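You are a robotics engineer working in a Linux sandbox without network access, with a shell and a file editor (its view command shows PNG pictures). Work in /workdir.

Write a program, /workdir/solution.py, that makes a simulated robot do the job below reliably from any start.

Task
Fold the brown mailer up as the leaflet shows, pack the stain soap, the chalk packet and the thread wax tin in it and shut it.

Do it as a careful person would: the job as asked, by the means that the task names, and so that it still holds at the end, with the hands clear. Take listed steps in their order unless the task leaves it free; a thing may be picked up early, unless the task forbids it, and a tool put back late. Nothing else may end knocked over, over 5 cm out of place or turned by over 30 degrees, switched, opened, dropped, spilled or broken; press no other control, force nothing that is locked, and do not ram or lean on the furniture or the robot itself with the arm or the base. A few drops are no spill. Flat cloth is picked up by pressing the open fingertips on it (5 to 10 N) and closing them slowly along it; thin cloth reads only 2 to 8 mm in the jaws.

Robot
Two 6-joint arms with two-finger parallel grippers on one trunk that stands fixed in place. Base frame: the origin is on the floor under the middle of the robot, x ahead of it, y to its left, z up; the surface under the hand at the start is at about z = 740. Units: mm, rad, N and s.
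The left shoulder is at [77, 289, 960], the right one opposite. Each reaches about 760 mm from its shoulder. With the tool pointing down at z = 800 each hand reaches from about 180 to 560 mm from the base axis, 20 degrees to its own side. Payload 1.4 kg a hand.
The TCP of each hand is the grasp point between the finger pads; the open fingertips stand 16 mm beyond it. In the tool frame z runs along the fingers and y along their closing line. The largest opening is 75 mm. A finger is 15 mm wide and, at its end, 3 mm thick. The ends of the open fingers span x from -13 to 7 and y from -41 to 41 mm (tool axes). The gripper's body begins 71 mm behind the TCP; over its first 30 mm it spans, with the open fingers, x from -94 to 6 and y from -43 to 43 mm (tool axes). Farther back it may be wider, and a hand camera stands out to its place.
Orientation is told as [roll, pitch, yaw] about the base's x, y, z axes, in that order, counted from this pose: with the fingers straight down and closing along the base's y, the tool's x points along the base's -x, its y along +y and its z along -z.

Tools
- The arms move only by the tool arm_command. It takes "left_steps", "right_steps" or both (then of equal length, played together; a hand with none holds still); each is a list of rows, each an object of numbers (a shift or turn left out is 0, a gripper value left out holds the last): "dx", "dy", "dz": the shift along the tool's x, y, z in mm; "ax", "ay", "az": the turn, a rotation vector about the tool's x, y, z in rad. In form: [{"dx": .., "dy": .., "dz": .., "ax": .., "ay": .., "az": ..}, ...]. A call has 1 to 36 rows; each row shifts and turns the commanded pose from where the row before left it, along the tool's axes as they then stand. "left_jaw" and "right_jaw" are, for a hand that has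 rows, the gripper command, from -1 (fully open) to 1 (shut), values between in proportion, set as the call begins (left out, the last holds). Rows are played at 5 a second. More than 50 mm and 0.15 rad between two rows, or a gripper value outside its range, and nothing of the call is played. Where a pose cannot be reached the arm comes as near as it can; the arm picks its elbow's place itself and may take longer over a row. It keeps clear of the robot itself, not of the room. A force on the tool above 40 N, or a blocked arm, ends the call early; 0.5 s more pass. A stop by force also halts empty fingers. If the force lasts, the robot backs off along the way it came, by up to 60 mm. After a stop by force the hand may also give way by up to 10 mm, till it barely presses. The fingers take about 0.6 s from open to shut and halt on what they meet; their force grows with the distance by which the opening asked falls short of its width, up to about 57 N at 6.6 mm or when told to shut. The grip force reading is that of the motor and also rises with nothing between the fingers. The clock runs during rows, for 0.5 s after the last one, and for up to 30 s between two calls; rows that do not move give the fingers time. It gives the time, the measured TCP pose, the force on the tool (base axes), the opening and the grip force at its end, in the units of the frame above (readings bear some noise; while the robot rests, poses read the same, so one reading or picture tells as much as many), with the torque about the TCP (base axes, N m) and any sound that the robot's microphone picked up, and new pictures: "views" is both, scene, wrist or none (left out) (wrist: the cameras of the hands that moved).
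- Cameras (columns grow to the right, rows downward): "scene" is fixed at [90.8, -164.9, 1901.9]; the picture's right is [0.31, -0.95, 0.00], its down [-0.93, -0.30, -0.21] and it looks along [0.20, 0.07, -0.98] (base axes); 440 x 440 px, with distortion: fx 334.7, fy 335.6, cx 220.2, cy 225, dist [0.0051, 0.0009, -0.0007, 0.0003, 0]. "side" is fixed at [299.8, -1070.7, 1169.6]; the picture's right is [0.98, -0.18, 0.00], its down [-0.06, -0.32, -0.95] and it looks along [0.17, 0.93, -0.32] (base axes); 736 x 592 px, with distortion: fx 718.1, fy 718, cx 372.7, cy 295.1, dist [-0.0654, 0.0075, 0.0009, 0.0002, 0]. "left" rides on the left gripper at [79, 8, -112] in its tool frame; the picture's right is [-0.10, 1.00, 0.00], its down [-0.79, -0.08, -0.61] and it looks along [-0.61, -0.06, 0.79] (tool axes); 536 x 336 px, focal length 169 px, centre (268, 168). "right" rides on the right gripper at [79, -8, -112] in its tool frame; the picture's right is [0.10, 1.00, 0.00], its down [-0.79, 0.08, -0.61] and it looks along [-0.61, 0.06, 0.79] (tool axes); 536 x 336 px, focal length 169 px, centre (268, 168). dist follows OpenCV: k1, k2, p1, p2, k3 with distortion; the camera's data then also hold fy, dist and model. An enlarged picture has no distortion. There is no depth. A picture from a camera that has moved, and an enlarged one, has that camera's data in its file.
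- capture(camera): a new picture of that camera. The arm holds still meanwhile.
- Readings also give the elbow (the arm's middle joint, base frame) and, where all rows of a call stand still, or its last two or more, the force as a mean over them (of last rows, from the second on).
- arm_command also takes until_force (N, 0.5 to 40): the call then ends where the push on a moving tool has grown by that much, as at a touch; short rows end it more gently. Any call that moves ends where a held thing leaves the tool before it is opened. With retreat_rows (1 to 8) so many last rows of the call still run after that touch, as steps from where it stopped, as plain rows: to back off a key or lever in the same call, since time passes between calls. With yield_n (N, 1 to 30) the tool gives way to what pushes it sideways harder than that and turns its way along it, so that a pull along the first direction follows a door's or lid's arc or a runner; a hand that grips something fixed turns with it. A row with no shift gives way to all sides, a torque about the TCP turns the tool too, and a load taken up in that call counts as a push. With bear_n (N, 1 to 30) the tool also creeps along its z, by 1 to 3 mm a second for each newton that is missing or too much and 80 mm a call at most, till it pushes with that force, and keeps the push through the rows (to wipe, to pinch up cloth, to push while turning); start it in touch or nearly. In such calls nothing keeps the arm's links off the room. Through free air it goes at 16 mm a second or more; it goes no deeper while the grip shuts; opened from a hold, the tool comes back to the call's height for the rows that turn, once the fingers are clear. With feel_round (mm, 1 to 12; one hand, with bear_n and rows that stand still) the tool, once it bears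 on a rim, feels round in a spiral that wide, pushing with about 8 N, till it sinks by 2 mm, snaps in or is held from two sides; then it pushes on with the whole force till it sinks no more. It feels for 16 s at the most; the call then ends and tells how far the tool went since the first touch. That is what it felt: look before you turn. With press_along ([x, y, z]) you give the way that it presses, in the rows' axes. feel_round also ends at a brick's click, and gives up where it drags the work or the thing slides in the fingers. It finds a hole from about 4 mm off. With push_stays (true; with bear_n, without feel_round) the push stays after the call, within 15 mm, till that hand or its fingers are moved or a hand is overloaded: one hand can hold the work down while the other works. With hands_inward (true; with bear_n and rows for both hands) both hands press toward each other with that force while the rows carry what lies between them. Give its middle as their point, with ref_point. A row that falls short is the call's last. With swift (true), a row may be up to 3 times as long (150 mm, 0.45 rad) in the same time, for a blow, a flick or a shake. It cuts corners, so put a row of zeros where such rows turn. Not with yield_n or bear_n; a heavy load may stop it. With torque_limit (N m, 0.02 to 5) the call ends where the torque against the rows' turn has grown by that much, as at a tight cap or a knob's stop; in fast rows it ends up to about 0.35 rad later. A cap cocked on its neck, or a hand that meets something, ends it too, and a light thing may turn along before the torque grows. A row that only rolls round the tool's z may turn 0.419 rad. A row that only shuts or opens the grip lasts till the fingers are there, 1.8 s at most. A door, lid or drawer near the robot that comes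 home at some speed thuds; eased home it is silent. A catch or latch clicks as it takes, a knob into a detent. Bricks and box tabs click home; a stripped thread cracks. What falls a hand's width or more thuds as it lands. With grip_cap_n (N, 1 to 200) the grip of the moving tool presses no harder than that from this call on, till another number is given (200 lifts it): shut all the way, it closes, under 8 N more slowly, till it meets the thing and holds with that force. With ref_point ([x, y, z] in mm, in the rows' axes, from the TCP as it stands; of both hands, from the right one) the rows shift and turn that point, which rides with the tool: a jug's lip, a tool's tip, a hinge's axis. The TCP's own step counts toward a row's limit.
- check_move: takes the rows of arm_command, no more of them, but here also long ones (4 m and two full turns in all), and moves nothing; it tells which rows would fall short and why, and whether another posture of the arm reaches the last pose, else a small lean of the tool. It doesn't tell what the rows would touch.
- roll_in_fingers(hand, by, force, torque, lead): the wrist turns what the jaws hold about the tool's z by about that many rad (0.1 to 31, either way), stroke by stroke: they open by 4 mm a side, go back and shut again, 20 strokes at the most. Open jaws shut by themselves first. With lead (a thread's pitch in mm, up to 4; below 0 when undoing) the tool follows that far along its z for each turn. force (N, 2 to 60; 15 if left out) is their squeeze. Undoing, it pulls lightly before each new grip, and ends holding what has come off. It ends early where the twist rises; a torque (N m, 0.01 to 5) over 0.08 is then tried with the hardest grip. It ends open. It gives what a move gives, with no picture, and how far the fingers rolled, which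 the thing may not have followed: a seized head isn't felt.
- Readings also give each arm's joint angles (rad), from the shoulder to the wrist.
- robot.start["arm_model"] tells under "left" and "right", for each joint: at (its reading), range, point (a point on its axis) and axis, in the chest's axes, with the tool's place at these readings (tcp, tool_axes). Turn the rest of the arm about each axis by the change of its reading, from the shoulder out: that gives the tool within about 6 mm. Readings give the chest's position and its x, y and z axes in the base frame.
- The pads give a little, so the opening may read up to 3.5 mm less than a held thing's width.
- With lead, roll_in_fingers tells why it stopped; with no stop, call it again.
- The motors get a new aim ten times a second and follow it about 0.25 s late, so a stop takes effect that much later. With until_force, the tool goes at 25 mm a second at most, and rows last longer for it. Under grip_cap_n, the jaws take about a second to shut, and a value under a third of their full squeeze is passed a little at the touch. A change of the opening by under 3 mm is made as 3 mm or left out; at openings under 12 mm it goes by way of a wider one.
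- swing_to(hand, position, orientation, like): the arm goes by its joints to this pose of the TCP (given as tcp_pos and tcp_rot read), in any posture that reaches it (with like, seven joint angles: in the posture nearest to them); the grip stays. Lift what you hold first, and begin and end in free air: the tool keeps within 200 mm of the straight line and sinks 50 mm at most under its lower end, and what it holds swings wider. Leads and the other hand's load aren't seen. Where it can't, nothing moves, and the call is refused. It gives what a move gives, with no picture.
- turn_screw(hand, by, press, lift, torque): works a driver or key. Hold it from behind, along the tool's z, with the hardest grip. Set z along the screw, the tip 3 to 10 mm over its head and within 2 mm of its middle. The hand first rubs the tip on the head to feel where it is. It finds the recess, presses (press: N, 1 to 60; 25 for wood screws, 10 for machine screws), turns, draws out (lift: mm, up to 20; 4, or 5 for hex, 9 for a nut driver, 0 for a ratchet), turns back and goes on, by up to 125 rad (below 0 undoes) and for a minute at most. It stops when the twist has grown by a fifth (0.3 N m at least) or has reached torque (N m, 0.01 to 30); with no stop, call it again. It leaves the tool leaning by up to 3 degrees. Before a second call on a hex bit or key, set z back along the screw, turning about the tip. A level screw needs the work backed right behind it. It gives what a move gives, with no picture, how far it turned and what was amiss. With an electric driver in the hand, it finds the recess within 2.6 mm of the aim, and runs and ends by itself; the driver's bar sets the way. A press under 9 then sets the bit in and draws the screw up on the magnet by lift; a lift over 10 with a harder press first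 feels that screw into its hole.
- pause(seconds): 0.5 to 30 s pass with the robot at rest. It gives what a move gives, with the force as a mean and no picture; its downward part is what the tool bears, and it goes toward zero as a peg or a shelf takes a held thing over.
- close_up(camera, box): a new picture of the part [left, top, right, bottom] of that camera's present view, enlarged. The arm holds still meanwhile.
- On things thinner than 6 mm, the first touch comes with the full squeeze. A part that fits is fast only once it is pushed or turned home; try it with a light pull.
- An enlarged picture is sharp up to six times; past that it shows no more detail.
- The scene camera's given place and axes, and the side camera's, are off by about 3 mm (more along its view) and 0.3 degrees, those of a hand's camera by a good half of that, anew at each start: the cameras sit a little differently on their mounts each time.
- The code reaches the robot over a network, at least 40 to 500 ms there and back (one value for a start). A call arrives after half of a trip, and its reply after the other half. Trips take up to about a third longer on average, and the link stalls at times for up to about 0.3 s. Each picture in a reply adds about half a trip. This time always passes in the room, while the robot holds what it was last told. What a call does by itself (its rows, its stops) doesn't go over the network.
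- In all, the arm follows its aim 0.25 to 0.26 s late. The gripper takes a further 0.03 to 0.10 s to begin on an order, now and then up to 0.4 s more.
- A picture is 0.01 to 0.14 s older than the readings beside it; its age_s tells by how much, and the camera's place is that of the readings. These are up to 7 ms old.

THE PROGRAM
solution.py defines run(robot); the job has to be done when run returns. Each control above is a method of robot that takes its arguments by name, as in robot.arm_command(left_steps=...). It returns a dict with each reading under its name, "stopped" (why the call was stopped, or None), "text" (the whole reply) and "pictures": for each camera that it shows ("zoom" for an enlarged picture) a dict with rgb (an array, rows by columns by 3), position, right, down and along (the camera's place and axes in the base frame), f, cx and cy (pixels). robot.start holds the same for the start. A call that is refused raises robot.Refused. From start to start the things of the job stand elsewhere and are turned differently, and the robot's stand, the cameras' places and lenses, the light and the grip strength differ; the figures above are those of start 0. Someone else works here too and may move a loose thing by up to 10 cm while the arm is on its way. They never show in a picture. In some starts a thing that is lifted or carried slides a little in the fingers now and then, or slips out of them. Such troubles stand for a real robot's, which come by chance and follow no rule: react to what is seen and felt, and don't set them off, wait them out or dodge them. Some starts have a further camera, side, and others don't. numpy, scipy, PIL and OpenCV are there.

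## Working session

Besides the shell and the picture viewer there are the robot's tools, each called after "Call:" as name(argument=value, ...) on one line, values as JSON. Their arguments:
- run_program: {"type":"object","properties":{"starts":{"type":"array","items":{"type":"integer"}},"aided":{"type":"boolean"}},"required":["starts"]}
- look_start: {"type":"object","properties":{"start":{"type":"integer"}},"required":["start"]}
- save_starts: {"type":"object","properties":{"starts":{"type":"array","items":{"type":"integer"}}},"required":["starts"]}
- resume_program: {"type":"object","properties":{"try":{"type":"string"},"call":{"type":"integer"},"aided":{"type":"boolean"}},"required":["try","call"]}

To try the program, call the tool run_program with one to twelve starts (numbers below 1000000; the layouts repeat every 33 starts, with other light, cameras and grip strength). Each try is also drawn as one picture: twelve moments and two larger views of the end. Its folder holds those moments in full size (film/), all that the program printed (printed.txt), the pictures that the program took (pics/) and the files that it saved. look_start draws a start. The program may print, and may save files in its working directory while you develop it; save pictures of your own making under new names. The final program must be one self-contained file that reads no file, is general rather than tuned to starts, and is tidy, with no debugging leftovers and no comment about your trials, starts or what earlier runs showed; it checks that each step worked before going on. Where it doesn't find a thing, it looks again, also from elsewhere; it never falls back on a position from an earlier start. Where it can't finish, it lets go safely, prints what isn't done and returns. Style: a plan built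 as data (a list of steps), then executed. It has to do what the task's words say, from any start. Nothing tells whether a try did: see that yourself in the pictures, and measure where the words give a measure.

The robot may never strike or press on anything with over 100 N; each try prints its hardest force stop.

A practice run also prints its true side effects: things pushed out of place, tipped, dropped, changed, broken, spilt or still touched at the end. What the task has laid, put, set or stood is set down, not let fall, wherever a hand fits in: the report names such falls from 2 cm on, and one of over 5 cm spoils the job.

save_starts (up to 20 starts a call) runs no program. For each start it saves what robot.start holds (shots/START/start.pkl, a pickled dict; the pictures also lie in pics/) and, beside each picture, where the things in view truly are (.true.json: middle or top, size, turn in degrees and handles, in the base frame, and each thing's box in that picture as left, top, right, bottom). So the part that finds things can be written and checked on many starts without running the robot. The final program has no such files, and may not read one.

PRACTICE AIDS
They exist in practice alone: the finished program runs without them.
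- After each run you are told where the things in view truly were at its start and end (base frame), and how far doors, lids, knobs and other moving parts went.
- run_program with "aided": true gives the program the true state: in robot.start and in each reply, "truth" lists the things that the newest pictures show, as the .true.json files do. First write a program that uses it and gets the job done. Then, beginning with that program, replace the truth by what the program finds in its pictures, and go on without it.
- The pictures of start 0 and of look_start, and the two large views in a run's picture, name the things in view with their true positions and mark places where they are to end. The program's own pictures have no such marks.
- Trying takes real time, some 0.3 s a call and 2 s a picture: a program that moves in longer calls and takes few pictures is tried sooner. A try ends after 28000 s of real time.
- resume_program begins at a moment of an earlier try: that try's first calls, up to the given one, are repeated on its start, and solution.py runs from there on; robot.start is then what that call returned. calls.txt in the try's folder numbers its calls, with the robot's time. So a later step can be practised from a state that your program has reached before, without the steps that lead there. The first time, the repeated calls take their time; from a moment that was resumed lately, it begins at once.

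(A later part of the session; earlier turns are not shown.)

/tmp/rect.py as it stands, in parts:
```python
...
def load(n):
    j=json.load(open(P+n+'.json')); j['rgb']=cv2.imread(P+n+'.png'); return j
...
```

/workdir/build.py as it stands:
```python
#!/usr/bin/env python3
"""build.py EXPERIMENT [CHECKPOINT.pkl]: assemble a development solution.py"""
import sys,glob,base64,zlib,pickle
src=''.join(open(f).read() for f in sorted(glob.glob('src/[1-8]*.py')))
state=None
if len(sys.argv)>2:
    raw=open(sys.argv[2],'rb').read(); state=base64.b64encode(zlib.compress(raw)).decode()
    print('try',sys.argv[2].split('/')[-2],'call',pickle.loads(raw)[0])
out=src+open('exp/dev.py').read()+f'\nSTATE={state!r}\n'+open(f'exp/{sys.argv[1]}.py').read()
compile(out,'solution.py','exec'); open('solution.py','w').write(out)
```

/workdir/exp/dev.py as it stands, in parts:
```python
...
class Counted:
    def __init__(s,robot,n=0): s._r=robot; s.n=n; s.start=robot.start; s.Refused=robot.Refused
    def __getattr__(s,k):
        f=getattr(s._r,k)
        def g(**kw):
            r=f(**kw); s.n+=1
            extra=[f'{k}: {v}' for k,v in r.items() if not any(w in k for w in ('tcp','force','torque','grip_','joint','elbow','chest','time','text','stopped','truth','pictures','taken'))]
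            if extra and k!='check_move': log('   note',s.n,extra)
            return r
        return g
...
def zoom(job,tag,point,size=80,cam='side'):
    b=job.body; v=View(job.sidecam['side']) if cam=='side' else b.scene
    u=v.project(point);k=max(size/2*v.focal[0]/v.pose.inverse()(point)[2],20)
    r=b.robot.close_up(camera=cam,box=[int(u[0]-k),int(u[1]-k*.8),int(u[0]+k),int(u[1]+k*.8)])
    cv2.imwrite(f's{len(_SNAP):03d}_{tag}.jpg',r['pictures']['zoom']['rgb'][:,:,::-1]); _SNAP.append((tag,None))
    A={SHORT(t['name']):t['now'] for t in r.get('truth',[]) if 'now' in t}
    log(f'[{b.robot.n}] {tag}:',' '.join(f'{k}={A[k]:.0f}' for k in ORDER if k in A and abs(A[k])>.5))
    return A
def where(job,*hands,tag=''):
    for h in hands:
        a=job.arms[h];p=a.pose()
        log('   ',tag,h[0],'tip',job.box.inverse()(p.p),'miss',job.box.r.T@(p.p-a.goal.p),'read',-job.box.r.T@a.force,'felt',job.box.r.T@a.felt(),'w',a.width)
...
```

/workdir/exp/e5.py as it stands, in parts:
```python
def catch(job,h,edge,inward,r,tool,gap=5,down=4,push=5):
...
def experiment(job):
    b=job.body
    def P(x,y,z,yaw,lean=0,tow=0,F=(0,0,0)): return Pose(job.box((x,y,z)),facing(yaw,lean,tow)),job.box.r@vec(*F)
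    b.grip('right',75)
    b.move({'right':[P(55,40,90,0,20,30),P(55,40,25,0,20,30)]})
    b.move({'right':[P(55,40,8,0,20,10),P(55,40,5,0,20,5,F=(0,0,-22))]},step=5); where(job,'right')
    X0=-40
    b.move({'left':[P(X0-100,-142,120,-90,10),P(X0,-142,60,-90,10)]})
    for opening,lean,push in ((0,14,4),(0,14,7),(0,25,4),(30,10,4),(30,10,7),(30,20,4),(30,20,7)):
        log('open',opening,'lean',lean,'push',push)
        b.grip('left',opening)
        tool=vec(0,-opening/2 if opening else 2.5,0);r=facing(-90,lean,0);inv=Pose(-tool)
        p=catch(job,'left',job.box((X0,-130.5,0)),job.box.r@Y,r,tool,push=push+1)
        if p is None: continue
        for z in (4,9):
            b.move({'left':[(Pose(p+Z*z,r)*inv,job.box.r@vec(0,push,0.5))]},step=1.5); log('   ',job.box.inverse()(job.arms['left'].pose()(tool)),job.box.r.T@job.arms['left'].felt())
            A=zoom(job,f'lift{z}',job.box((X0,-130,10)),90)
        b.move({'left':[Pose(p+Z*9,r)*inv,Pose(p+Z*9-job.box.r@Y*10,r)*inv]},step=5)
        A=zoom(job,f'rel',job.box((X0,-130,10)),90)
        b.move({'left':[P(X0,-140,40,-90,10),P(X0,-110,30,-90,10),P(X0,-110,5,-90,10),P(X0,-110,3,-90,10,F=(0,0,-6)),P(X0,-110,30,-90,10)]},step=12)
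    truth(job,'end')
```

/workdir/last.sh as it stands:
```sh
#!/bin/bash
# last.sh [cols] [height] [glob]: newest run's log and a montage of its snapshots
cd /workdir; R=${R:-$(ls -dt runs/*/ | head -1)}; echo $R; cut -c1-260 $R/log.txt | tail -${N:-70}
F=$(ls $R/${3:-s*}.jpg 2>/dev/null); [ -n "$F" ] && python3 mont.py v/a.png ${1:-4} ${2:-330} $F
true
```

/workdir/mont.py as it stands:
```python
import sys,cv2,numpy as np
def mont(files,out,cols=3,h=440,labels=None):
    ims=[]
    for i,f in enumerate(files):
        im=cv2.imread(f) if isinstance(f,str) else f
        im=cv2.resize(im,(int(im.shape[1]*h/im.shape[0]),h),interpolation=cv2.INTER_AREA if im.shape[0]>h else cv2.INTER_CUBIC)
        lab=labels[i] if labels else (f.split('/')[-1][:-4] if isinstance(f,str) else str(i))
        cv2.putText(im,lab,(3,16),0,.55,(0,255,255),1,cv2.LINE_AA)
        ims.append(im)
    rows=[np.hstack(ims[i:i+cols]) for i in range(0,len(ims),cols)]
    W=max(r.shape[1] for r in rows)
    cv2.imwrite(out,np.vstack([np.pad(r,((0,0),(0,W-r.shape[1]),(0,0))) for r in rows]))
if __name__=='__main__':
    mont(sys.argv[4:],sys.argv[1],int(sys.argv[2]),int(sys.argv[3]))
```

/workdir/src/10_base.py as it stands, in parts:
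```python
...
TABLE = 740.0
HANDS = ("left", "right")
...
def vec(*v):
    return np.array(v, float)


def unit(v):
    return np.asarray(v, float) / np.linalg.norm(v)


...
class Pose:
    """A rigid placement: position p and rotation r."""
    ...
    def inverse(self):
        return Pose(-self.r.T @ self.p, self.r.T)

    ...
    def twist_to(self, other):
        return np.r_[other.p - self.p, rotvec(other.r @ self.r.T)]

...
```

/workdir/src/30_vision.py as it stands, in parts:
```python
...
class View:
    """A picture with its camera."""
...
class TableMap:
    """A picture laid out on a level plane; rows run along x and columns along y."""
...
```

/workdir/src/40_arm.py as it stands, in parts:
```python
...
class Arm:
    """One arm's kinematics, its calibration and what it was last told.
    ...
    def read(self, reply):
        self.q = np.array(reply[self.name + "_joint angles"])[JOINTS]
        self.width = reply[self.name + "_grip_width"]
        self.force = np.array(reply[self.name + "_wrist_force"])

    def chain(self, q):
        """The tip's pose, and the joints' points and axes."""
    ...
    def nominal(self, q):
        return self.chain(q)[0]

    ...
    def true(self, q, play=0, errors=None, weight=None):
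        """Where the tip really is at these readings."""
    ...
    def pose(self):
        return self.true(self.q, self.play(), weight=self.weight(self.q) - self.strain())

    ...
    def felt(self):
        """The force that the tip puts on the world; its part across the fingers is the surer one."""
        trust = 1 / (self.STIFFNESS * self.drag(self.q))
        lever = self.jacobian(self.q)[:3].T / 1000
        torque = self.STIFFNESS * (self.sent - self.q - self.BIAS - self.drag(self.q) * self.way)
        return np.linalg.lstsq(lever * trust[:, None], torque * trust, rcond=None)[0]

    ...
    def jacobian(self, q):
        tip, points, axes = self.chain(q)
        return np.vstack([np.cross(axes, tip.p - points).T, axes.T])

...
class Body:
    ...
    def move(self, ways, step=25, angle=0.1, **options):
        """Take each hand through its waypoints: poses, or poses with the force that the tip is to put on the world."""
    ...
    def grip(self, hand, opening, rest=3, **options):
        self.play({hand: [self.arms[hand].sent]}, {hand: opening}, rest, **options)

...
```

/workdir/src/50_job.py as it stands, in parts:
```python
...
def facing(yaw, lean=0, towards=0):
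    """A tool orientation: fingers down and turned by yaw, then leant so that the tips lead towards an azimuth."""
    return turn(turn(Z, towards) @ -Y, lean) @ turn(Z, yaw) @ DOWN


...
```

```bash
cd /workdir; N=30 ./last.sh
```

```text
runs/018_start0/
   note 1471 ["left hand would fall short: row 4 (row 4: the arm would meet the robot's body; short by 82.0 mm and 0.0 rad; no clear posture reaches the last pose from here)"]
   note 1472 ['left hand would fall short: row 4 (row 4: the arm would meet the other arm; short by 88.0 mm and 0.0 rad; another posture of the arm reaches the last pose)']
   note 1473 ['every row is in reach: ']
   note 1474 ["left hand would fall short: row 4 (row 4: the arm would meet the robot's body; short by 10.0 mm and 0.0 rad; no clear posture reaches the last pose from here)"]
   note 1475 ['right hand would fall short: row 4 (row 4: the arm would meet the other arm; short by 57.0 mm and 0.0 rad; another posture of the arm reaches the last pose)']
   note 1476 ["right hand would fall short: row 3, 4 (row 3: the arm would meet the robot's body; short by 302.0 mm and 0.367 rad; no clear posture reaches the last pose from here)"]
   note 1477 ["left hand would fall short: row 4 (row 4: the arm would meet the robot's body; short by 67.0 mm and 0.0 rad; no clear posture reaches the last pose from here)"]
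   note 1478 ['left hand would fall short: row 4 (row 4: the arm would meet the other arm; short by 158.0 mm and 0.0 rad; no clear posture reaches the last pose from here; it does with the tool turned by [-0.192, 0.175, 0.017] rad about the base axes)']
   note 1479 ['left hand would fall short: row 4 (row 4: the arm would meet the other arm; short by 193.0 mm and 0.0 rad; no clear posture reaches the last pose from here; it does with the tool turned by [-0.489, -0.175, 0.0] rad about the base axes)']
   note 1480 ['every row is in reach: ']
   note 1481 ['left hand would fall short: row 4 (row 4: the arm would meet the other arm; short by 183.0 mm and 0.0 rad; no clear posture reaches the last pose from here; it does with the tool turned by [-0.14, -0.227, 0.0] rad about the base axes)']
   note 1482 ['left hand would fall short: row 4 (row 4: the arm would meet the other arm; short by 76.0 mm and 0.0 rad; another posture of the arm reaches the last pose)']
   note 1483 ['every row is in reach: ']
   note 1484 ["right hand would fall short: row 3, 4 (row 3: the arm would meet the robot's body; short by 176.0 mm and 1.047 rad; another posture of the arm reaches the last pose)"]
   note 1485 ['left hand would fall short: row 4 (row 4: the arm would meet the other arm; short by 122.0 mm and 0.0 rad; no clear posture reaches the last pose from here; it does with the tool turned by [-0.332, -0.401, -0.07] rad about the base axes)']
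   note 1486 ['every row is in reach: ']
   note 1487 ['right hand would fall short: row 4 (row 4: the arm would meet the other arm; short by 142.0 mm and 0.0 rad; no clear posture reaches the last pose from here; it does with the tool turned by [0.157, 0.209, 0.035] rad about the base axes)']
   note 1488 ['right hand would fall short: row 4 (row 4: the arm would meet the other arm; short by 58.0 mm and 0.0 rad; another posture of the arm reaches the last pose)']
   note 1489 ["left hand would fall short: row 4 (row 4: the arm would meet the robot's body; short by 172.0 mm and 0.0 rad; no clear posture reaches the last pose from here)"]
   note 1490 ['every row is in reach: ']
   note 1491 ["right hand would fall short: row 3, 4 (row 3: the arm would meet the robot's body; short by 213.0 mm and 0.401 rad; no clear posture reaches the last pose from here; it does with the tool turned by [0.175, 0.192, 0.0] rad about the base axes)"]
   note 1492 ['every row is in reach: ']
   note 1493 ["left hand would fall short: row 3, 4 (row 3: the arm would meet the robot's body; short by 98.0 mm and 0.262 rad; no clear posture reaches the last pose from here)"]
   note 1494 ['right hand would fall short: row 4 (row 4: the arm would meet the other arm; short by 117.0 mm and 0.0 rad; another posture of the arm reaches the last pose)']
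   note 1495 ["left hand would fall short: row 4 (row 4: the arm would meet the robot's body; short by 59.0 mm and 0.0 rad; no clear posture reaches the last pose from here)"]
   note 1496 ["right hand would fall short: row 3, 4 (row 3: the arm would meet the robot's body; short by 145.0 mm and 0.262 rad; another posture of the arm reaches the last pose)"]
   note 1497 ['left hand would fall short: row 4 (row 4: the arm would meet the other arm; short by 127.0 mm and 0.0 rad; another posture of the arm reaches the last pose)']
   note 1498 ['every row is in reach: ']
   note 1499 ['right hand would fall short: row 4 (row 4: the arm would meet the other arm; short by 195.0 mm and 0.0 rad; no clear posture reaches the last pose from here; it does with the tool turned by [-0.297, -0.367, -0.227] rad about the base axes)']
   note 1500 ['right hand would fall short: row 4 (row 4: the arm would meet the other arm; short by 82.0 mm and 0.0 rad; another posture of the arm reaches the last pose)']
```

```bash
cd /workdir && mkdir -p tools && cat > tools/off.py <<'EOF'
import glob,pickle,sys
exec(''.join(open(f).read() for f in sorted(glob.glob('/workdir/src/[1-8]*.py'))))
np.set_printoptions(precision=1,suppress=True,linewidth=200)
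def log(*a): print(*a)
def start(n): return pickle.load(open(f'/workdir/shots/{n}/start.pkl','rb'))
EOF
cat > tools/fitcol.py <<'EOF'
exec(open('/workdir/tools/off.py').read())
import re,collections
S0=start(0);A={h:Arm(h,S0) for h in HANDS}
for h in HANDS: print(h,A[h].points,A[h].axes.round(2),A[h].home.p,np.degrees(A[h].low),np.degrees(A[h].high),sep='\n')
D=pickle.load(open('runs/018_start0/data.pkl','rb'))
def ik(a,p,q):
    for _ in range(20):
        m=a.nominal(q).twist_to(p);st=np.linalg.lstsq(a.jacobian(q),m,rcond=None)[0];q=q+st*min(1,.4/max(np.abs(st).max(),1e-9))
    return q
out=[];cnt=collections.Counter()
for h,B,S,E,text,qo,qs in D:
    S,E=Pose(*S),Pose(*E)
    if 'every row' in text: kind,short='free',0
    else:
        if text.count('would fall short')>1 or not re.search(h+r' hand would fall short: row 4 \(',text): cnt['skip']+=1;continue
        m=re.search(r'row 4: (.*?); short by ([\d.]+) mm and ([\d.]+)',text)
        kind,short=m.group(1),float(m.group(2))
        if float(m.group(3))>.01: cnt['rot']+=1;continue
    cnt[kind]+=1
    p=Pose(E.p+unit(S.p-E.p)*short,E.r)
    q=ik(A[h],Pose((p.p+S.p)/2,p.r),qs);q=ik(A[h],p,q)
    out.append((h,kind,q,qo,p.p))
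print(cnt);pickle.dump(out,open('tools/col.pkl','wb'))
EOF
python3 tools/fitcol.py; python3 -c "
import pickle
s=pickle.load(open('/workdir/shots/0/start.pkl','rb'));print(s.keys());print(s['arm_model'].keys(),s['arm_model']['left'].keys())"
```

```text
left
[[  60.1  300.1  919.3]
 [  77.1  289.5  960.2]
 [ 141.2  249.7 1213.1]
 [ 354.7  117.1 1191. ]
 [ 388.6   96.1 1117.2]
 [ 355.2  116.8 1081.7]]
[[ 0.   0.  -1. ]
 [ 0.5  0.8  0. ]
 [ 0.5  0.8  0. ]
 [ 0.5  0.8  0. ]
 [ 0.8 -0.5  0. ]
 [-0.   0.   1. ]]
[311.9 117.  934.5]
[-148.  -88.    2.  -88.    2. -118.]
[173. 118. 175.  88. 178. 118.]
right
[[  59.9 -299.9  919.3]
 [  78.9 -293.5  960.2]
 [ 151.4 -269.4 1212.9]
 [ 389.7 -190.  1189.5]
 [ 427.2 -177.5 1115.4]
 [ 389.5 -189.6 1080.2]]
[[ 0.   0.   1. ]
 [-0.3  0.9  0. ]
 [-0.3  0.9  0. ]
 [-0.3  0.9  0. ]
 [-0.9 -0.3  0. ]
 [-0.   0.  -1. ]]
[ 344.7 -188.1  933.4]
[-148.  -88.    2.  -88.    2. -118.]
[173. 118. 175.  88. 178. 118.]
Counter({'the arm would meet the other arm': 493, "the arm would meet the robot's body": 367, 'skip': 342, 'free': 269, 'joint 4 at its end (1 is at the shoulder)': 17, 'joint 6 at its end (1 is at the shoulder)': 7, "the arm can't take that pose from this posture": 3, 'rot': 2})
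dict_keys(['stopped', 'text', 'time', 'left_tcp_pos', 'left_tcp_rot', 'left_wrist_force', 'left_torque', 'left_grip_width', 'left_grip_force', 'left_joint angles', 'left_elbow', 'right_tcp_pos', 'right_tcp_rot', 'right_wrist_force', 'right_torque', 'right_grip_width', 'right_grip_force', 'right_joint angles', 'right_elbow', 'chest position', 'chest axes', 'pictures', 'arm_model'])
dict_keys(['left', 'right']) dict_keys(['at', 'range', 'point', 'axis', 'slides', 'tcp', 'tool_axes'])
```

```bash
cd /workdir && cat > tools/fitcol2.py <<'EOF'
exec(open('/workdir/tools/off.py').read())
S0=start(0);A={h:Arm(h,S0) for h in HANDS}
D=pickle.load(open('tools/col.pkl','rb'))
def frames(h,q):
    tip,P,ax=A[h].chain(q)
    up=-tip.r[:,2];rad=ax[4]*np.sign(ax[4]@(P[4]-P[5]))
    f5=Pose(P[5],np.c_[rad,np.cross(up,rad),up])
    side=ax[3];u4=np.cross(rad,side)
    f4=Pose(P[3],np.c_[rad,side,u4])
    fw=unit(P[3]-P[2]);f3=Pose(P[3],np.c_[fw,side,np.cross(fw,side)])
    return [tip,f5,f4,f3]
S=[(0,0,0,-10,20),(0,-10,0,-45,40),(0,-43,0,-85,60),(0,-43,0,-125,45),(0,85,0,-132,25),(0,35,0,-125,20),(0,-85,0,-85,30),(0,-10,30,-85,30),(0,-10,-30,-85,30),(0,-75,30,-85,30),(0,-75,-30,-85,30),
   (1,0,0,0,40),(1,0,0,35,40),(2,60,0,-70,40),(2,40,0,-35,40),(2,0,0,0,45),(3,-60,0,20,45),(3,-120,0,30,45),(3,-190,0,25,45)]
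L=np.array([s[0] for s in S]);x0=np.array([s[1:] for s in S],float)
def pack(items):
    F=[frames(h,q) for h,q in items]
    return np.array([[f.r for f in fr] for fr in F])[:,L],np.array([[f.p for f in fr] for fr in F])[:,L]
arm=[d for d in D if 'other arm' in d[1] or d[1]=='free']
Ra,Pa=pack([(d[0],d[2]) for d in arm]);Rb,Pb=pack([(HANDS[d[0]=='left'],d[3]) for d in arm]);fa=np.array([d[1]=='free' for d in arm])
bod=[d for d in D if 'body' in d[1] or d[1]=='free']
Rc,Pc=pack([(d[0],d[2]) for d in bod]);fc=np.array([d[1]=='free' for d in bod])
def gaps(x):
    s=x[:-8].reshape(-1,4);c,r=s[:,:3],s[:,3];bx,z0,z1,tx,tr,tz,ex,ey=x[-8:]
    a=np.einsum('nkij,kj->nki',Ra,c)+Pa;b=np.einsum('nkij,kj->nki',Rb,c)+Pb
    g=(np.linalg.norm(a[:,:,None]-b[:,None],axis=-1)-r[:,None]-r[None]).reshape(len(a),-1).min(1)
    p=np.einsum('nkij,kj->nki',Rc,c)+Pc
    d=np.stack([p[...,0]-bx,np.abs(p[...,1])-ey,np.maximum(z0-p[...,2],p[...,2]-z1)],-1)
    plate=np.linalg.norm(np.maximum(d,0),axis=-1)+np.minimum(d.max(-1),0)
    torso=np.hypot(p[...,0]-tx,p[...,1]*ex/100)-tr
    return g,(np.minimum(plate,torso)-r).min(1)
X0=np.r_[x0.ravel(),135,880,920,0,80,0,100,400]
def res(x):
    g,k=gaps(x)
    return np.r_[np.where(fa,np.minimum(g,0),g),np.where(fc,np.minimum(k,0),k),(x-X0)/8]
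f=least_squares(res,X0,loss='soft_l1',f_scale=4,max_nfev=60)
g,k=gaps(f.x)
for n,v in (('arm',g[~fa]),('body',k[~fc])): print(n,np.percentile(v,[1,5,25,50,75,95,99]))
print(np.c_[L,f.x[:-8].reshape(-1,4)],f.x[-8:]);pickle.dump((L,f.x),open('tools/spheres.pkl','wb'))
bad=np.where((np.abs(k)>20)&~fc)[0]
for i in bad[:25]: print(bod[i][0],bod[i][4],k[i].round(),np.degrees(bod[i][2]))
EOF
time python3 tools/fitcol2.py
```

```text
arm [-16.4  -7.1  -2.7   0.2   2.7   7.3  14.3]
body [-8.5 -4.6 -1.8  0.1  2.8  6.9 10.4]
[[   0.    -1.9   25.4  -34.    11.9]
 [   0.   -12.8    5.1  -58.5   12.1]
 [   0.    13.3   15.8   -5.5   10.1]
 [   0.   -41.     9.3 -123.    10.5]
 [   0.   125.7  -12.  -111.7    9.2]
 [   0.    62.3   -1.7 -141.7   10.2]
 [   0.  -129.   -67.2 -100.8    6. ]
 [   0.    30.7   58.4 -147.7    6.5]
 [   0.    12.2 -105.6 -126.3    7.3]
 [   0.   -93.6   36.2 -108.1    9.4]
 [   0.   -59.1   -5.6  -81.5   13.1]
 [   1.     5.2  -23.4   -5.9    9.7]
 [   1.   -16.2   -1.1   23.    18.2]
 [   2.    79.6   -0.1  -73.4   29. ]
 [   2.    80.7   -2.2  -42.1   24.4]
 [   2.     9.    -0.9   -2.3   47.2]
 [   3.   -38.2   -0.2   -3.    30.6]
 [   3.  -107.8   -0.3   32.4   34.2]
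 [   3.  -240.3   -6.2   19.5   67.5]] [265.9 894.  881.3 -43.   28.7   0.  101.6 468. ]
left [291.1 -30.6 776.7] -21.0 [ 72.6  58.2  74.5  62.  120.1 -52.5]
real	0m55.145s
user	0m46.427s
sys	0m13.912s
```

```bash
cd /workdir && python3 - <<'EOF'
s=open('exp/e5.py').read()
L=s.split('\n')
L[17]="    b.move({'right':[P(90,20,90,0,10,60),P(90,20,25,0,10,60)]})"
L[18]="    b.move({'right':[P(90,20,8,0,10,10),P(90,20,4,0,10,0,F=(0,0,-25))]},step=5); where(job,'right')"
s='\n'.join(L).replace("X0=-40","X0=-50").replace("((0,14,4),(0,14,7),","((0,14,7),")
open('exp/e5.py','w').write(s)
s=open('exp/dev.py').read()
s=s.replace("g(**kw):\n            r=f(**kw)","g(**kw):\n            r=f(**kw)").replace("def __getattr__(s,k):\n        f=","def __getattr__(s,name):\n        k=name;f=").replace("if extra and k!='check_move'","if extra and name!='check_move'")
open('exp/dev.py','w').write(s)
EOF
./build.py e5 runs/010_start11/ck_drag.pkl
```

```text
try 010_start11 call 46
```

Call:
resume_program(try="010_start11", call=46, aided=true)

```text
start 11: the program ran to its end; ended at 192 s after 74 calls; force stops 0; side effects: order box is still touched; order box right side is still touched; picture: runs/019_start11/film.png
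truly, at the start (base frame, mm): brown mailer middle [386.0, 27.0, 741.0], turned -90.0 degrees; stain soap middle [674.0, 365.0, 749.0], turned -121.0 degrees; brown mailer inside top [390.0, 27.0, 743.0], turned -90.0 degrees; chalk packet middle [663.0, 255.0, 748.0], turned 104.0 degrees; thread wax tin middle [617.0, -275.0, 748.0], turned -91.0 degrees; brown mailer right front ear middle [291.0, -100.0, 741.0], turned to -0.0 degrees (shut 90.0, open 0.0); brown mailer right outer wall middle [385.0, -111.0, 741.0], turned to 0.0 degrees (shut 90.0, open 0.0); brown mailer right wall top middle [385.0, -149.0, 741.0], turned to 0.0 degrees (shut 90.0, open 0.0); brown mailer right inner wall middle [385.0, -186.0, 741.0], turned to 0.0 degrees (shut 90.0, open 0.0); brown mailer front wall middle [290.0, 27.0, 741.0], turned to 0.0 degrees (shut 90.0, open 0.0); brown mailer right back ear middle [480.0, -101.0, 741.0], turned to 0.0 degrees (shut 90.0, open 0.0); brown mailer back wall middle [482.0, 27.0, 741.0], turned to -0.0 degrees (shut 90.0, open 0.0); brown mailer right lid wing middle [576.0, -92.0, 741.0], turned to 0.0 degrees (shut 90.0, open 0.0); brown mailer left front ear middle [292.0, 155.0, 741.0], turned to -0.0 degrees (shut 90.0, open 0.0); brown mailer left outer wall middle [386.0, 165.0, 741.0], turned to 0.0 degrees (shut 90.0, open 0.0); brown mailer left inner wall middle [387.0, 240.0, 741.0], turned to 0.0 degrees (shut 90.0, open 0.0)
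truly, at the end (base frame, mm): brown mailer middle [432.0, 27.0, 741.0], turned -92.0 degrees; stain soap middle [674.0, 365.0, 749.0], turned -121.0 degrees; brown mailer inside top [436.0, 27.0, 743.0], turned -92.0 degrees; chalk packet middle [663.0, 255.0, 748.0], turned 104.0 degrees; thread wax tin middle [617.0, -275.0, 748.0], turned -91.0 degrees; brown mailer right outer wall middle [428.0, -111.0, 741.0], turned to -0.0 degrees (shut 90.0, open 0.0); brown mailer front wall middle [336.0, 30.0, 741.0], turned to 0.0 degrees (shut 90.0, open 0.0); brown mailer right wall top middle [427.0, -149.0, 741.0], turned to 0.2 degrees (shut 90.0, open 0.0); brown mailer right back ear middle [523.0, -103.0, 742.0], turned to 0.0 degrees (shut 90.0, open 0.0); brown mailer left front ear middle [341.0, 157.0, 742.0], turned to 0.0 degrees (shut 90.0, open 0.0); brown mailer right front ear middle [334.0, -98.0, 742.0], turned to 0.0 degrees (shut 90.0, open 0.0); brown mailer right inner wall middle [426.0, -186.0, 742.0], turned to -0.0 degrees (shut 90.0, open 0.0); brown mailer back wall middle [528.0, 24.0, 741.0], turned to 0.0 degrees (shut 90.0, open 0.0); brown mailer left outer wall middle [436.0, 165.0, 741.0], turned to -0.0 degrees (shut 90.0, open 0.0); brown mailer left wall top middle [437.0, 203.0, 742.0], turned to 0.1 degrees (shut 90.0, open 0.0); brown mailer right lid wing middle [620.0, -96.0, 742.0], turned to 0.0 degrees (shut 90.0, open 0.0)
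truly, parts that move: brown mailer right front ear turns from 90 (shut) to 0 (open) degrees: -0 at the start, -0 to -0 on the way, 0 at the end; brown mailer right outer wall turns from 90 (shut) to 0 (open) degrees: 0 at the start, 0 to 0 on the way, -0 at the end; brown mailer right wall top turns from 90 (shut) to 0 (open) degrees: 0 at the start, 0 to 0.2 on the way, 0.2 at the end; brown mailer right inner wall turns from 90 (shut) to 0 (open) degrees: 0 at the start, 0 to 0 on the way, -0 at the end; brown mailer front wall turns from 90 (shut) to 0 (open) degrees: 0 at the start, 0 to 5.1 on the way, 0 at the end; brown mailer right back ear turns from 90 (shut) to 0 (open) degrees: 0 at the start, 0 to 0 on the way, 0 at the end; brown mailer back wall turns from 90 (shut) to 0 (open) degrees: -0 at the start, -0 to -0 on the way, 0 at the end; brown mailer right lid wing turns from 90 (shut) to 0 (open) degrees: 0 at the start, 0 to 0 on the way, 0 at the end
```

```bash
cd /workdir && ./last.sh 6 200
```

```text
runs/019_start11/
     r tip [91.2 16.7  3. ] miss [ 1.2 -3.3 -1. ] read [ -2.6   1.8 -25.4] felt [ -0.    0.1 -25.6] w 74.8
open 0 lean 14 push 7
  land [ -54.  -136.1   -0.8] catch [ -55.4 -130.4   -0.8] felt [ 0.   7.1 -2.9]
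    [ -56.5 -128.6    0.8] [0.2 5.3 3.5]
[56] lift4: front=1
    [-40.  -89.2  27.5] [ 0.5  0.8 -0.6]
[58] lift9: front=1
[60] rel: front=1
open 0 lean 25 push 4
  land [ -51.8 -136.7    0.3] catch [ -45.3 -117.3    6.6] felt [-0.1  0.8 -1.1]
  land [ -52.5 -138.7   -0.1] catch [ -50.5 -127.8    0. ] felt [ 0.1  2.7 -0.7]
    [ -48.3 -113.9   12.2] [0.7 0.3 1.8]
[71] lift4: 
    [ -43.4 -106.8   19.9] [ 0.2 -0.9  1.5]
[73] lift9: 
[75] rel: 
open 30 lean 10 push 4
  land [ -53.8 -138.4   -1.7] catch [ -54.  -127.7   -1.2] felt [ 0.3  4.  -2.8]
    [ -54.6 -127.5    0.9] [-0.1  3.6  0.4]
[82] lift4: front=1
    [ -54.6 -127.5    4.9] [-0.1  3.5  0.7]
[84] lift9: front=5
[86] rel: 
open 30 lean 10 push 7
  land [ -54.1 -137.8   -1.8] catch [ -54.  -128.2   -1.5] felt [-0.1  6.9 -2.8]
    [ -54.4 -126.4    3. ] [0.3 6.5 0.3]
[93] lift4: front=3
    [ -54.2 -125.6    5.7] [0.3 5.9 2. ]
[95] lift9: front=5
[97] rel: 
open 30 lean 20 push 4
  land [ -54.8 -139.1   -1.2] catch [ -50.9 -126.    -0.8] felt [-0.4  2.8 -1.5]
    [ -50.5 -126.     3. ] [-0.2  3.3  1. ]
[104] lift4: front=3
    [ -41.8 -106.1   20.6] [ 0.3  2.7 -3.8]
[106] lift9: front=1
[108] rel: front=1
open 30 lean 20 push 7
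  land [ -53.2 -139.6   -1.2] catch [-37.8 -94.1  13.6] felt [-0.   0.5 -0.9]
  land [ -52.5 -142.6   -1. ] catch [-36.  -94.7  13.5] felt [-0.2  0.3 -0.3]
[120] end:  | ? Lbe,Linner,lid,Lwing,tuck | ([432.0, 27.0, 741.0], -92.0, 0)
```

```bash
cd /workdir && python3 - <<'EOF'
s=open('exp/e5.py').read()
s=s[:s.index("    for opening,lean,push in")]
s=s.replace("P(90,20,","P(120,30,")
s+='''    b.grip('left',40);tool=vec(0,-20,0);r=facing(-90,8,0);inv=Pose(-tool);X0=-70
    p=catch(job,'left',job.box((X0,-130.5,0)),job.box.r@Y,r,tool,push=5)
    R=-job.box.inverse()(p)[1]-61.5;z0=p[2]-TABLE
    def arc(a,rad,off,push=0):
        t=np.radians(a);d=vec(0,-np.cos(t),np.sin(t));n=vec(0,-np.sin(t),-np.cos(t))
        return Pose(job.box(vec(X0,-61.5,z0+1.5)+rad*d+off*n),r)*inv,job.box.r@(-push*d-n*.5)
    def tell(tag):
        q=job.box.inverse()(job.arms['left'].pose()(tool));log('   tip',q,job.box.r.T@job.arms['left'].felt())
        return zoom(job,tag,job.box((X0,-70,35)),200)
    for a in (10,20,30,45):
        b.move({'left':[arc(a,R,1.5,4 if a<25 else 2)]},step=3); tell(f'lift{a}')
    b.move({'left':[arc(45,R,1.5,0),arc(45,R,15,0),arc(30,90,15,0)]},step=5)
    if tell('rel').get('front',9)<3: return
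    for a in (60,90,110,130,150):
        path=[arc(t,np.interp(t,(20,60,90),(69,62,55)),2) for t in np.arange(20,a+1,10)]
        b.move({'left':[arc(15,85,5,0)]+path},step=8); tell(f'at{a}')
        b.move({'left':path[::-1]+[arc(15,85,5,0)]},step=10); tell(f'rel{a}')
    for i in range(2):
        b.robot.pause(seconds=20);tell('later')
'''
open('exp/e5.py','w').write(s)
EOF
./build.py e5 runs/010_start11/ck_drag.pkl
```

```text
try 010_start11 call 46
```

Call:
resume_program(try="010_start11", call=46, aided=true)

```text
start 11: the program ran to its end; ended at 108 s after 18 calls; force stops 0; side effects: order box is still touched; order box right side is still touched; picture: runs/020_start11/film.png
truly, at the start (base frame, mm): brown mailer middle [386.0, 27.0, 741.0], turned -90.0 degrees; stain soap middle [674.0, 365.0, 749.0], turned -121.0 degrees; brown mailer inside top [390.0, 27.0, 743.0], turned -90.0 degrees; chalk packet middle [663.0, 255.0, 748.0], turned 104.0 degrees; thread wax tin middle [617.0, -275.0, 748.0], turned -91.0 degrees; brown mailer right front ear middle [291.0, -100.0, 741.0], turned to -0.0 degrees (shut 90.0, open 0.0); brown mailer right outer wall middle [385.0, -111.0, 741.0], turned to 0.0 degrees (shut 90.0, open 0.0); brown mailer right wall top middle [385.0, -149.0, 741.0], turned to 0.0 degrees (shut 90.0, open 0.0); brown mailer right inner wall middle [385.0, -186.0, 741.0], turned to 0.0 degrees (shut 90.0, open 0.0); brown mailer front wall middle [290.0, 27.0, 741.0], turned to 0.0 degrees (shut 90.0, open 0.0); brown mailer right back ear middle [480.0, -101.0, 741.0], turned to 0.0 degrees (shut 90.0, open 0.0); brown mailer back wall middle [482.0, 27.0, 741.0], turned to -0.0 degrees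 (shut 90.0, open 0.0); brown mailer right lid wing middle [576.0, -92.0, 741.0], turned to 0.0 degrees (shut 90.0, open 0.0); brown mailer left front ear middle [292.0, 155.0, 741.0], turned to -0.0 degrees (shut 90.0, open 0.0); brown mailer left outer wall middle [386.0, 165.0, 741.0], turned to 0.0 degrees (shut 90.0, open 0.0); brown mailer left inner wall middle [387.0, 240.0, 741.0], turned to 0.0 degrees (shut 90.0, open 0.0)
truly, at the end (base frame, mm): brown mailer middle [429.0, 27.0, 741.0], turned -90.0 degrees; stain soap middle [674.0, 365.0, 749.0], turned -121.0 degrees; brown mailer inside top [433.0, 27.0, 743.0], turned -90.0 degrees; chalk packet middle [663.0, 255.0, 748.0], turned 104.0 degrees; thread wax tin middle [617.0, -275.0, 748.0], turned -91.0 degrees; brown mailer right outer wall middle [428.0, -111.0, 741.0], turned to -0.0 degrees (shut 90.0, open 0.0); brown mailer right wall top middle [428.0, -149.0, 741.0], turned to 0.3 degrees (shut 90.0, open 0.0); brown mailer right back ear middle [523.0, -102.0, 742.0], turned to 0.0 degrees (shut 90.0, open 0.0); brown mailer left front ear middle [336.0, 155.0, 742.0], turned to 0.0 degrees (shut 90.0, open 0.0); brown mailer front wall middle [334.0, 27.0, 742.0], turned to 0.6 degrees (shut 90.0, open 0.0); brown mailer right inner wall middle [428.0, -187.0, 742.0], turned to -0.0 degrees (shut 90.0, open 0.0); brown mailer right front ear middle [334.0, -100.0, 742.0], turned to 0.0 degrees (shut 90.0, open 0.0); brown mailer back wall middle [526.0, 26.0, 741.0], turned to 0.0 degrees (shut 90.0, open 0.0); brown mailer left outer wall middle [430.0, 165.0, 742.0], turned to -0.0 degrees (shut 90.0, open 0.0); brown mailer right lid wing middle [620.0, -92.0, 742.0], turned to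 0.0 degrees (shut 90.0, open 0.0); brown mailer left wall top middle [431.0, 202.0, 742.0], turned to 0.1 degrees (shut 90.0, open 0.0)
truly, parts that move: brown mailer right front ear turns from 90 (shut) to 0 (open) degrees: -0 at the start, -0 to -0 on the way, 0 at the end; brown mailer right outer wall turns from 90 (shut) to 0 (open) degrees: 0 at the start, 0 to 0 on the way, -0 at the end; brown mailer right wall top turns from 90 (shut) to 0 (open) degrees: 0 at the start, 0 to 0.3 on the way, 0.3 at the end; brown mailer right inner wall turns from 90 (shut) to 0 (open) degrees: 0 at the start, 0 to 0 on the way, -0 at the end; brown mailer front wall turns from 90 (shut) to 0 (open) degrees: 0 at the start, 0 to 4.1 on the way, 0.6 at the end; brown mailer right back ear turns from 90 (shut) to 0 (open) degrees: 0 at the start, 0 to 0 on the way, 0 at the end; brown mailer back wall turns from 90 (shut) to 0 (open) degrees: -0 at the start, -0 to -0 on the way, 0 at the end; brown mailer right lid wing turns from 90 (shut) to 0 (open) degrees: 0 at the start, 0 to 0 on the way, 0 at the end
```

```bash
cd /workdir && ./last.sh 6 200
```

```text
runs/020_start11/
     r tip [121.5  25.6   1.8] miss [ 1.5 -4.4 -2.2] read [ -1.8   0.4 -24.9] felt [  0.1   0.1 -25. ] w 74.8
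  land [ -71.4 -140.2   -1.9] catch [ -72.8 -130.4   -1.5] felt [ 0.5  4.5 -2.6]
   tip [ -72.1 -129.1    6.6] [0.3 2.6 3.2]
[56] lift10: front=1
   tip [-59.1 -99.2  26.6] [-0.2 -0.  -1. ]
[58] lift20: front=1
   tip [ -63.3 -106.7   34.8] [-0.2 -0.3 -0.4]
[60] lift30: front=1
   tip [ -65.6 -101.6   46.6] [-0.3 -0.4  0.9]
[62] lift45: front=1
   tip [ -72.6 -144.6   30.9] [ 0.5 -0.9  3.9]
[64] rel: front=1
```

View /workdir/v/a.png

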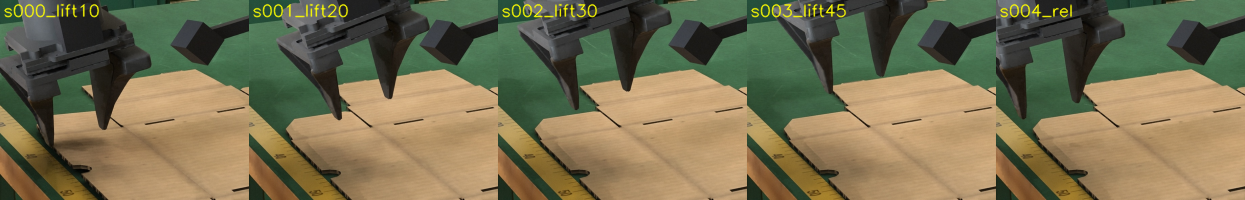

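```bash
cd /workdir && python3 - <<'EOF'
s=open('exp/e5.py').read()
s=s[:s.index("    b.grip('left',40);tool")]
s=s.replace("P(120,30,","P(95,30,").replace("F=(0,0,-25)","F=(0,0,-28)")
s+='''    b.grip('left',40);tool=vec(0,-20,0);inv=Pose(-tool);X0=-45
    def arc(a,rad,off,push=0,up=.5):
        t=np.radians(a);d=vec(0,-np.cos(t),np.sin(t));n=vec(0,-np.sin(t),-np.cos(t))
        return Pose(job.box(vec(X0,-61.5,z0+1.5)+rad*d+off*n),r)*inv,job.box.r@(-push*d-n*up)
    def tell(tag,size=200):
        q=job.box.inverse()(job.arms['left'].pose()(tool));log('   tip',q,job.box.r.T@job.arms['left'].felt())
        return zoom(job,tag,job.box((X0,-130+size*.3,size*.18)),size)
    for lean,push in ((6,9),(10,9),(20,7)):
        r=facing(-90,lean,0)
        p=catch(job,'left',job.box((X0,-130.5,0)),job.box.r@Y,r,tool,push=5,down=5)
        if p is None: continue
        R=-job.box.inverse()(p)[1]-61.5;z0=p[2]-TABLE
        b.move({'left':[(Pose(p,r)*inv,job.box.r@vec(0,push,-4))]});tell('caught',80)
        for a in (4,8,14,22):
            b.move({'left':[arc(a,R,1.5,push,2)]},step=2); A=tell(f'lift{a}',80)
            if A.get('front',9)<a/2-1: break
        b.move({'left':[arc(a,R,1.5,0),arc(a,R+15,1.5,0)]},step=5)
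        if tell('rel').get('front',9)>8: break
    else: return
    X0=-70;r=facing(-90,10,0)
    for a in (45,60,90,110,130,150):
        path=[arc(t,np.interp(t,(10,60,90),(67,60,55)),2,0,1.5) for t in np.arange(a%10+10,a+1,10)]
        b.move({'left':[arc(3,85,2,0),arc(3,69,2,0)]+path},step=8); tell(f'at{a}')
        b.move({'left':path[::-1]+[arc(15,85,5,0)]},step=10); tell(f'rel{a}')
    for i in range(2):
        b.robot.pause(seconds=20);tell('later')
'''
open('exp/e5.py','w').write(s)
EOF
./build.py e5 runs/010_start11/ck_drag.pkl
```

```text
try 010_start11 call 46
```

Call:
resume_program(try="010_start11", call=46, aided=true)

```text
start 11: the program ran to its end; ended at 101 s after 11 calls; force stops 0; side effects: order box is still touched; order box front is still touched; order box right side is still touched; picture: runs/021_start11/film.png
truly, at the start (base frame, mm): brown mailer middle [386.0, 27.0, 741.0], turned -90.0 degrees; stain soap middle [674.0, 365.0, 749.0], turned -121.0 degrees; brown mailer inside top [390.0, 27.0, 743.0], turned -90.0 degrees; chalk packet middle [663.0, 255.0, 748.0], turned 104.0 degrees; thread wax tin middle [617.0, -275.0, 748.0], turned -91.0 degrees; brown mailer right front ear middle [291.0, -100.0, 741.0], turned to -0.0 degrees (shut 90.0, open 0.0); brown mailer right outer wall middle [385.0, -111.0, 741.0], turned to 0.0 degrees (shut 90.0, open 0.0); brown mailer right wall top middle [385.0, -149.0, 741.0], turned to 0.0 degrees (shut 90.0, open 0.0); brown mailer right inner wall middle [385.0, -186.0, 741.0], turned to 0.0 degrees (shut 90.0, open 0.0); brown mailer front wall middle [290.0, 27.0, 741.0], turned to 0.0 degrees (shut 90.0, open 0.0); brown mailer right back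 ear middle [480.0, -101.0, 741.0], turned to 0.0 degrees (shut 90.0, open 0.0); brown mailer back wall middle [482.0, 27.0, 741.0], turned to -0.0 degrees (shut 90.0, open 0.0); brown mailer right lid wing middle [576.0, -92.0, 741.0], turned to 0.0 degrees (shut 90.0, open 0.0); brown mailer left front ear middle [292.0, 155.0, 741.0], turned to -0.0 degrees (shut 90.0, open 0.0); brown mailer left outer wall middle [386.0, 165.0, 741.0], turned to 0.0 degrees (shut 90.0, open 0.0); brown mailer left inner wall middle [387.0, 240.0, 741.0], turned to 0.0 degrees (shut 90.0, open 0.0)
truly, at the end (base frame, mm): brown mailer middle [430.0, 27.0, 741.0], turned -91.0 degrees; stain soap middle [674.0, 365.0, 749.0], turned -121.0 degrees; brown mailer inside top [434.0, 27.0, 743.0], turned -91.0 degrees; chalk packet middle [663.0, 255.0, 748.0], turned 104.0 degrees; thread wax tin middle [617.0, -275.0, 748.0], turned -91.0 degrees; brown mailer right outer wall middle [428.0, -111.0, 741.0], turned to -0.0 degrees (shut 90.0, open 0.0); brown mailer front wall middle [335.0, 28.0, 742.0], turned to 0.4 degrees (shut 90.0, open 0.0); brown mailer right back ear middle [523.0, -102.0, 742.0], turned to 0.0 degrees (shut 90.0, open 0.0); brown mailer right wall top middle [428.0, -149.0, 741.0], turned to 0.2 degrees (shut 90.0, open 0.0); brown mailer left front ear middle [338.0, 156.0, 742.0], turned to 0.0 degrees (shut 90.0, open 0.0); brown mailer right inner wall middle [427.0, -186.0, 742.0], turned to -0.0 degrees (shut 90.0, open 0.0); brown mailer back wall middle [527.0, 25.0, 741.0], turned to 0.0 degrees (shut 90.0, open 0.0); brown mailer right front ear middle [334.0, -100.0, 742.0], turned to 0.0 degrees (shut 90.0, open 0.0); brown mailer left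 outer wall middle [432.0, 165.0, 742.0], turned to 0.0 degrees (shut 90.0, open 0.0); brown mailer right lid wing middle [620.0, -94.0, 742.0], turned to 0.0 degrees (shut 90.0, open 0.0); brown mailer left wall top middle [433.0, 203.0, 742.0], turned to 0.1 degrees (shut 90.0, open 0.0)
truly, parts that move: brown mailer right front ear turns from 90 (shut) to 0 (open) degrees: -0 at the start, -0 to -0 on the way, 0 at the end; brown mailer right outer wall turns from 90 (shut) to 0 (open) degrees: 0 at the start, 0 to 0 on the way, -0 at the end; brown mailer right wall top turns from 90 (shut) to 0 (open) degrees: 0 at the start, 0 to 0.2 on the way, 0.2 at the end; brown mailer right inner wall turns from 90 (shut) to 0 (open) degrees: 0 at the start, 0 to 0 on the way, -0 at the end; brown mailer front wall turns from 90 (shut) to 0 (open) degrees: 0 at the start, 0 to 0.4 on the way, 0.4 at the end; brown mailer right back ear turns from 90 (shut) to 0 (open) degrees: 0 at the start, 0 to 0 on the way, 0 at the end; brown mailer back wall turns from 90 (shut) to 0 (open) degrees: -0 at the start, -0 to -0 on the way, 0 at the end; brown mailer right lid wing turns from 90 (shut) to 0 (open) degrees: 0 at the start, 0 to 0 on the way, 0 at the end
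```

```bash
cd /workdir && ./last.sh 6 200
```

```text
runs/021_start11/
     r tip [96.8 24.7 -0.4] miss [ 1.8 -5.3 -4.4] read [ -2.7   1.6 -27.4] felt [  0.3  -0.1 -27.4] w 74.8
  land [ -46.2 -140.1   -2.4] catch [ -48.7 -130.9   -1.9] felt [ 0.5  4.8 -4.8]
   tip [ -50.  -131.6   -1.2] [ 0.5  9.1 -4.6]
[56] caught: 
   note 57 ['left hand out of reach, approached as far as the arm can: row 3 (row 3: the arm would meet the other arm; short by 4.0 mm and 0.017 rad)']
Traceback (most recent call last):
  File "solution.py", line 670, in run
    try: experiment(job)
         ~~~~~~~~~~^^^^^
  File "solution.py", line 709, in experiment
    b.move({'left':[arc(a,R,1.5,push,2)]},step=2); A=tell(f'lift{a}',80)
    ~~~~~~^^^^^^^^^^^^^^^^^^^^^^^^^^^^^^^^^^^^^^^
  File "solution.py", line 503, in move
    self.play(commands, **options)
    ~~~~~~~~~^^^^^^^^^^^^^^^^^^^^^
  File "solution.py", line 474, in play
    raise Failed(f"the arm was stopped: {self.reply['stopped'] or [k + str(v) for k, v in self.reply.items() if 'as far as' in k]}")
<run_path>.Failed: the arm was stopped: ['left hand out of reach, approached as far as the arm canrow 3 (row 3: the arm would meet the other arm; short by 4.0 mm and 0.017 rad)']
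```

View /workdir/v/a.png

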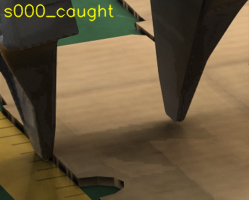

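```bash
cd /workdir && python3 - <<'EOF'
import json,glob,cv2,numpy as np,sys
exec(open('tools/off.py').read())
ims=[]
for n in range(20):
    T={}
    for f in glob.glob(f'shots/{n}/pics/*.true.json'):
        d=json.load(open(f)); d=d if isinstance(d,list) else d.get('things',d)
        for t in d: T[t['name']]=t
    g=lambda k:(tuple(int(x) for x in T[k]['centre'][:2]),int(T[k].get('yaw',0))) if k in T else None
    S=start(n)
    print(n,g('brown mailer'),'soap',g('stain soap'),'chalk',g('chalk packet'),'tin',g('thread wax tin'),'side' in S['pictures'],S['chest position'])
    m=TableMap(View(S['pictures']['scene']),741,4.0,(0,-700),(1000,700))
    im=m.rgb[::-1,::-1,::-1].astype(np.uint8).copy()
    for x in range(200,1000,200): cv2.line(im,(0,250-x//4),(350,250-x//4),(255,255,255),1) if x==400 else None
    cv2.line(im,(175,0),(175,250),(255,255,255),1)
    ims.append(im)
sys.path.insert(0,'.');from mont import mont
mont(ims,'v/a.png',4,250,[str(i) for i in range(20)])
EOF
```

```text
0 ((279, -58), -91) soap ((239, 310), 39) chalk ((567, 89), -180) tin ((414, -346), 39) True [0.0, 0.1, 960.2]
1 ((360, -90), 161) soap ((240, 327), -109) chalk ((497, 311), 46) tin ((214, -458), 87) True [0.1, -0.1, 960.0]
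2 ((409, -183), 52) soap ((437, 227), 172) chalk ((579, 302), 102) tin ((587, -401), -72) True [0.2, -0.0, 960.0]
3 ((394, -89), -73) soap ((460, 206), 148) chalk ((447, 302), -146) tin ((330, -350), 95) True [-0.1, 0.1, 960.1]
4 ((373, -85), 43) soap ((427, 324), 34) chalk ((478, 156), -163) tin ((558, -440), 34) True [-0.1, 0.1, 960.1]
5 ((363, 83), -95) soap ((247, 310), 161) chalk ((417, 389), -141) tin ((329, -319), -90) True [-0.0, 0.0, 960.1]
6 ((452, -28), -61) soap ((403, 330), 48) chalk ((502, 390), 120) tin ((458, -347), -39) True [0.1, -0.1, 960.0]
7 ((486, 77), -136) soap ((474, 332), 1) chalk ((742, 310), 130) tin ((441, -304), -101) True [0.2, 0.1, 959.9]
8 ((464, 85), -173) soap ((312, 346), 93) chalk ((407, 336), 89) tin ((413, -359), 96) True [0.1, 0.0, 960.0]
9 ((463, -65), 36) soap ((492, 253), 1) chalk ((386, 314), -15) tin ((598, -419), 142) True [0.1, -0.1, 960.2]
10 ((356, -152), -81) soap ((274, 190), -127) chalk ((461, 257), -2) tin ((445, -458), -133) True [0.1, -0.2, 959.9]
11 ((386, 27), -90) soap ((674, 365), -121) chalk ((663, 255), 104) tin ((617, -275), -91) True [0.1, 0.2, 960.1]
12 ((311, -117), -88) soap ((429, 141), 67) chalk ((594, 304), -32) tin ((523, -338), -7) True [0.0, -0.0, 960.0]
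13 ((575, 57), 74) soap ((492, 430), -114) chalk ((411, 336), 73) tin ((502, -341), -134) True [0.2, -0.1, 960.0]
14 ((464, -52), 4) soap ((251, 278), -108) chalk ((346, 364), -63) tin ((315, -324), 17) True [-0.0, 0.0, 960.0]
15 ((542, -129), 70) soap ((411, 228), -74) chalk ((438, 368), 98) tin ((419, -490), 159) True [0.0, 0.1, 960.0]
16 ((400, 20), -94) soap ((265, 259), 139) chalk ((455, 340), -10) tin ((433, -374), -42) True [-0.1, 0.1, 960.0]
17 ((551, 210), 65) soap ((641, 537), -88) chalk ((556, 517), 42) tin ((687, -256), 53) True [-0.0, -0.1, 960.0]
18 ((351, -47), -65) soap ((490, 276), 51) chalk ((321, 420), -106) tin ((267, -390), -175) True [0.0, 0.0, 960.0]
19 ((335, 25), -99) soap ((568, 381), 24) chalk ((430, 423), 159) tin ((271, -393), 34) True [-0.2, 0.1, 959.9]
```

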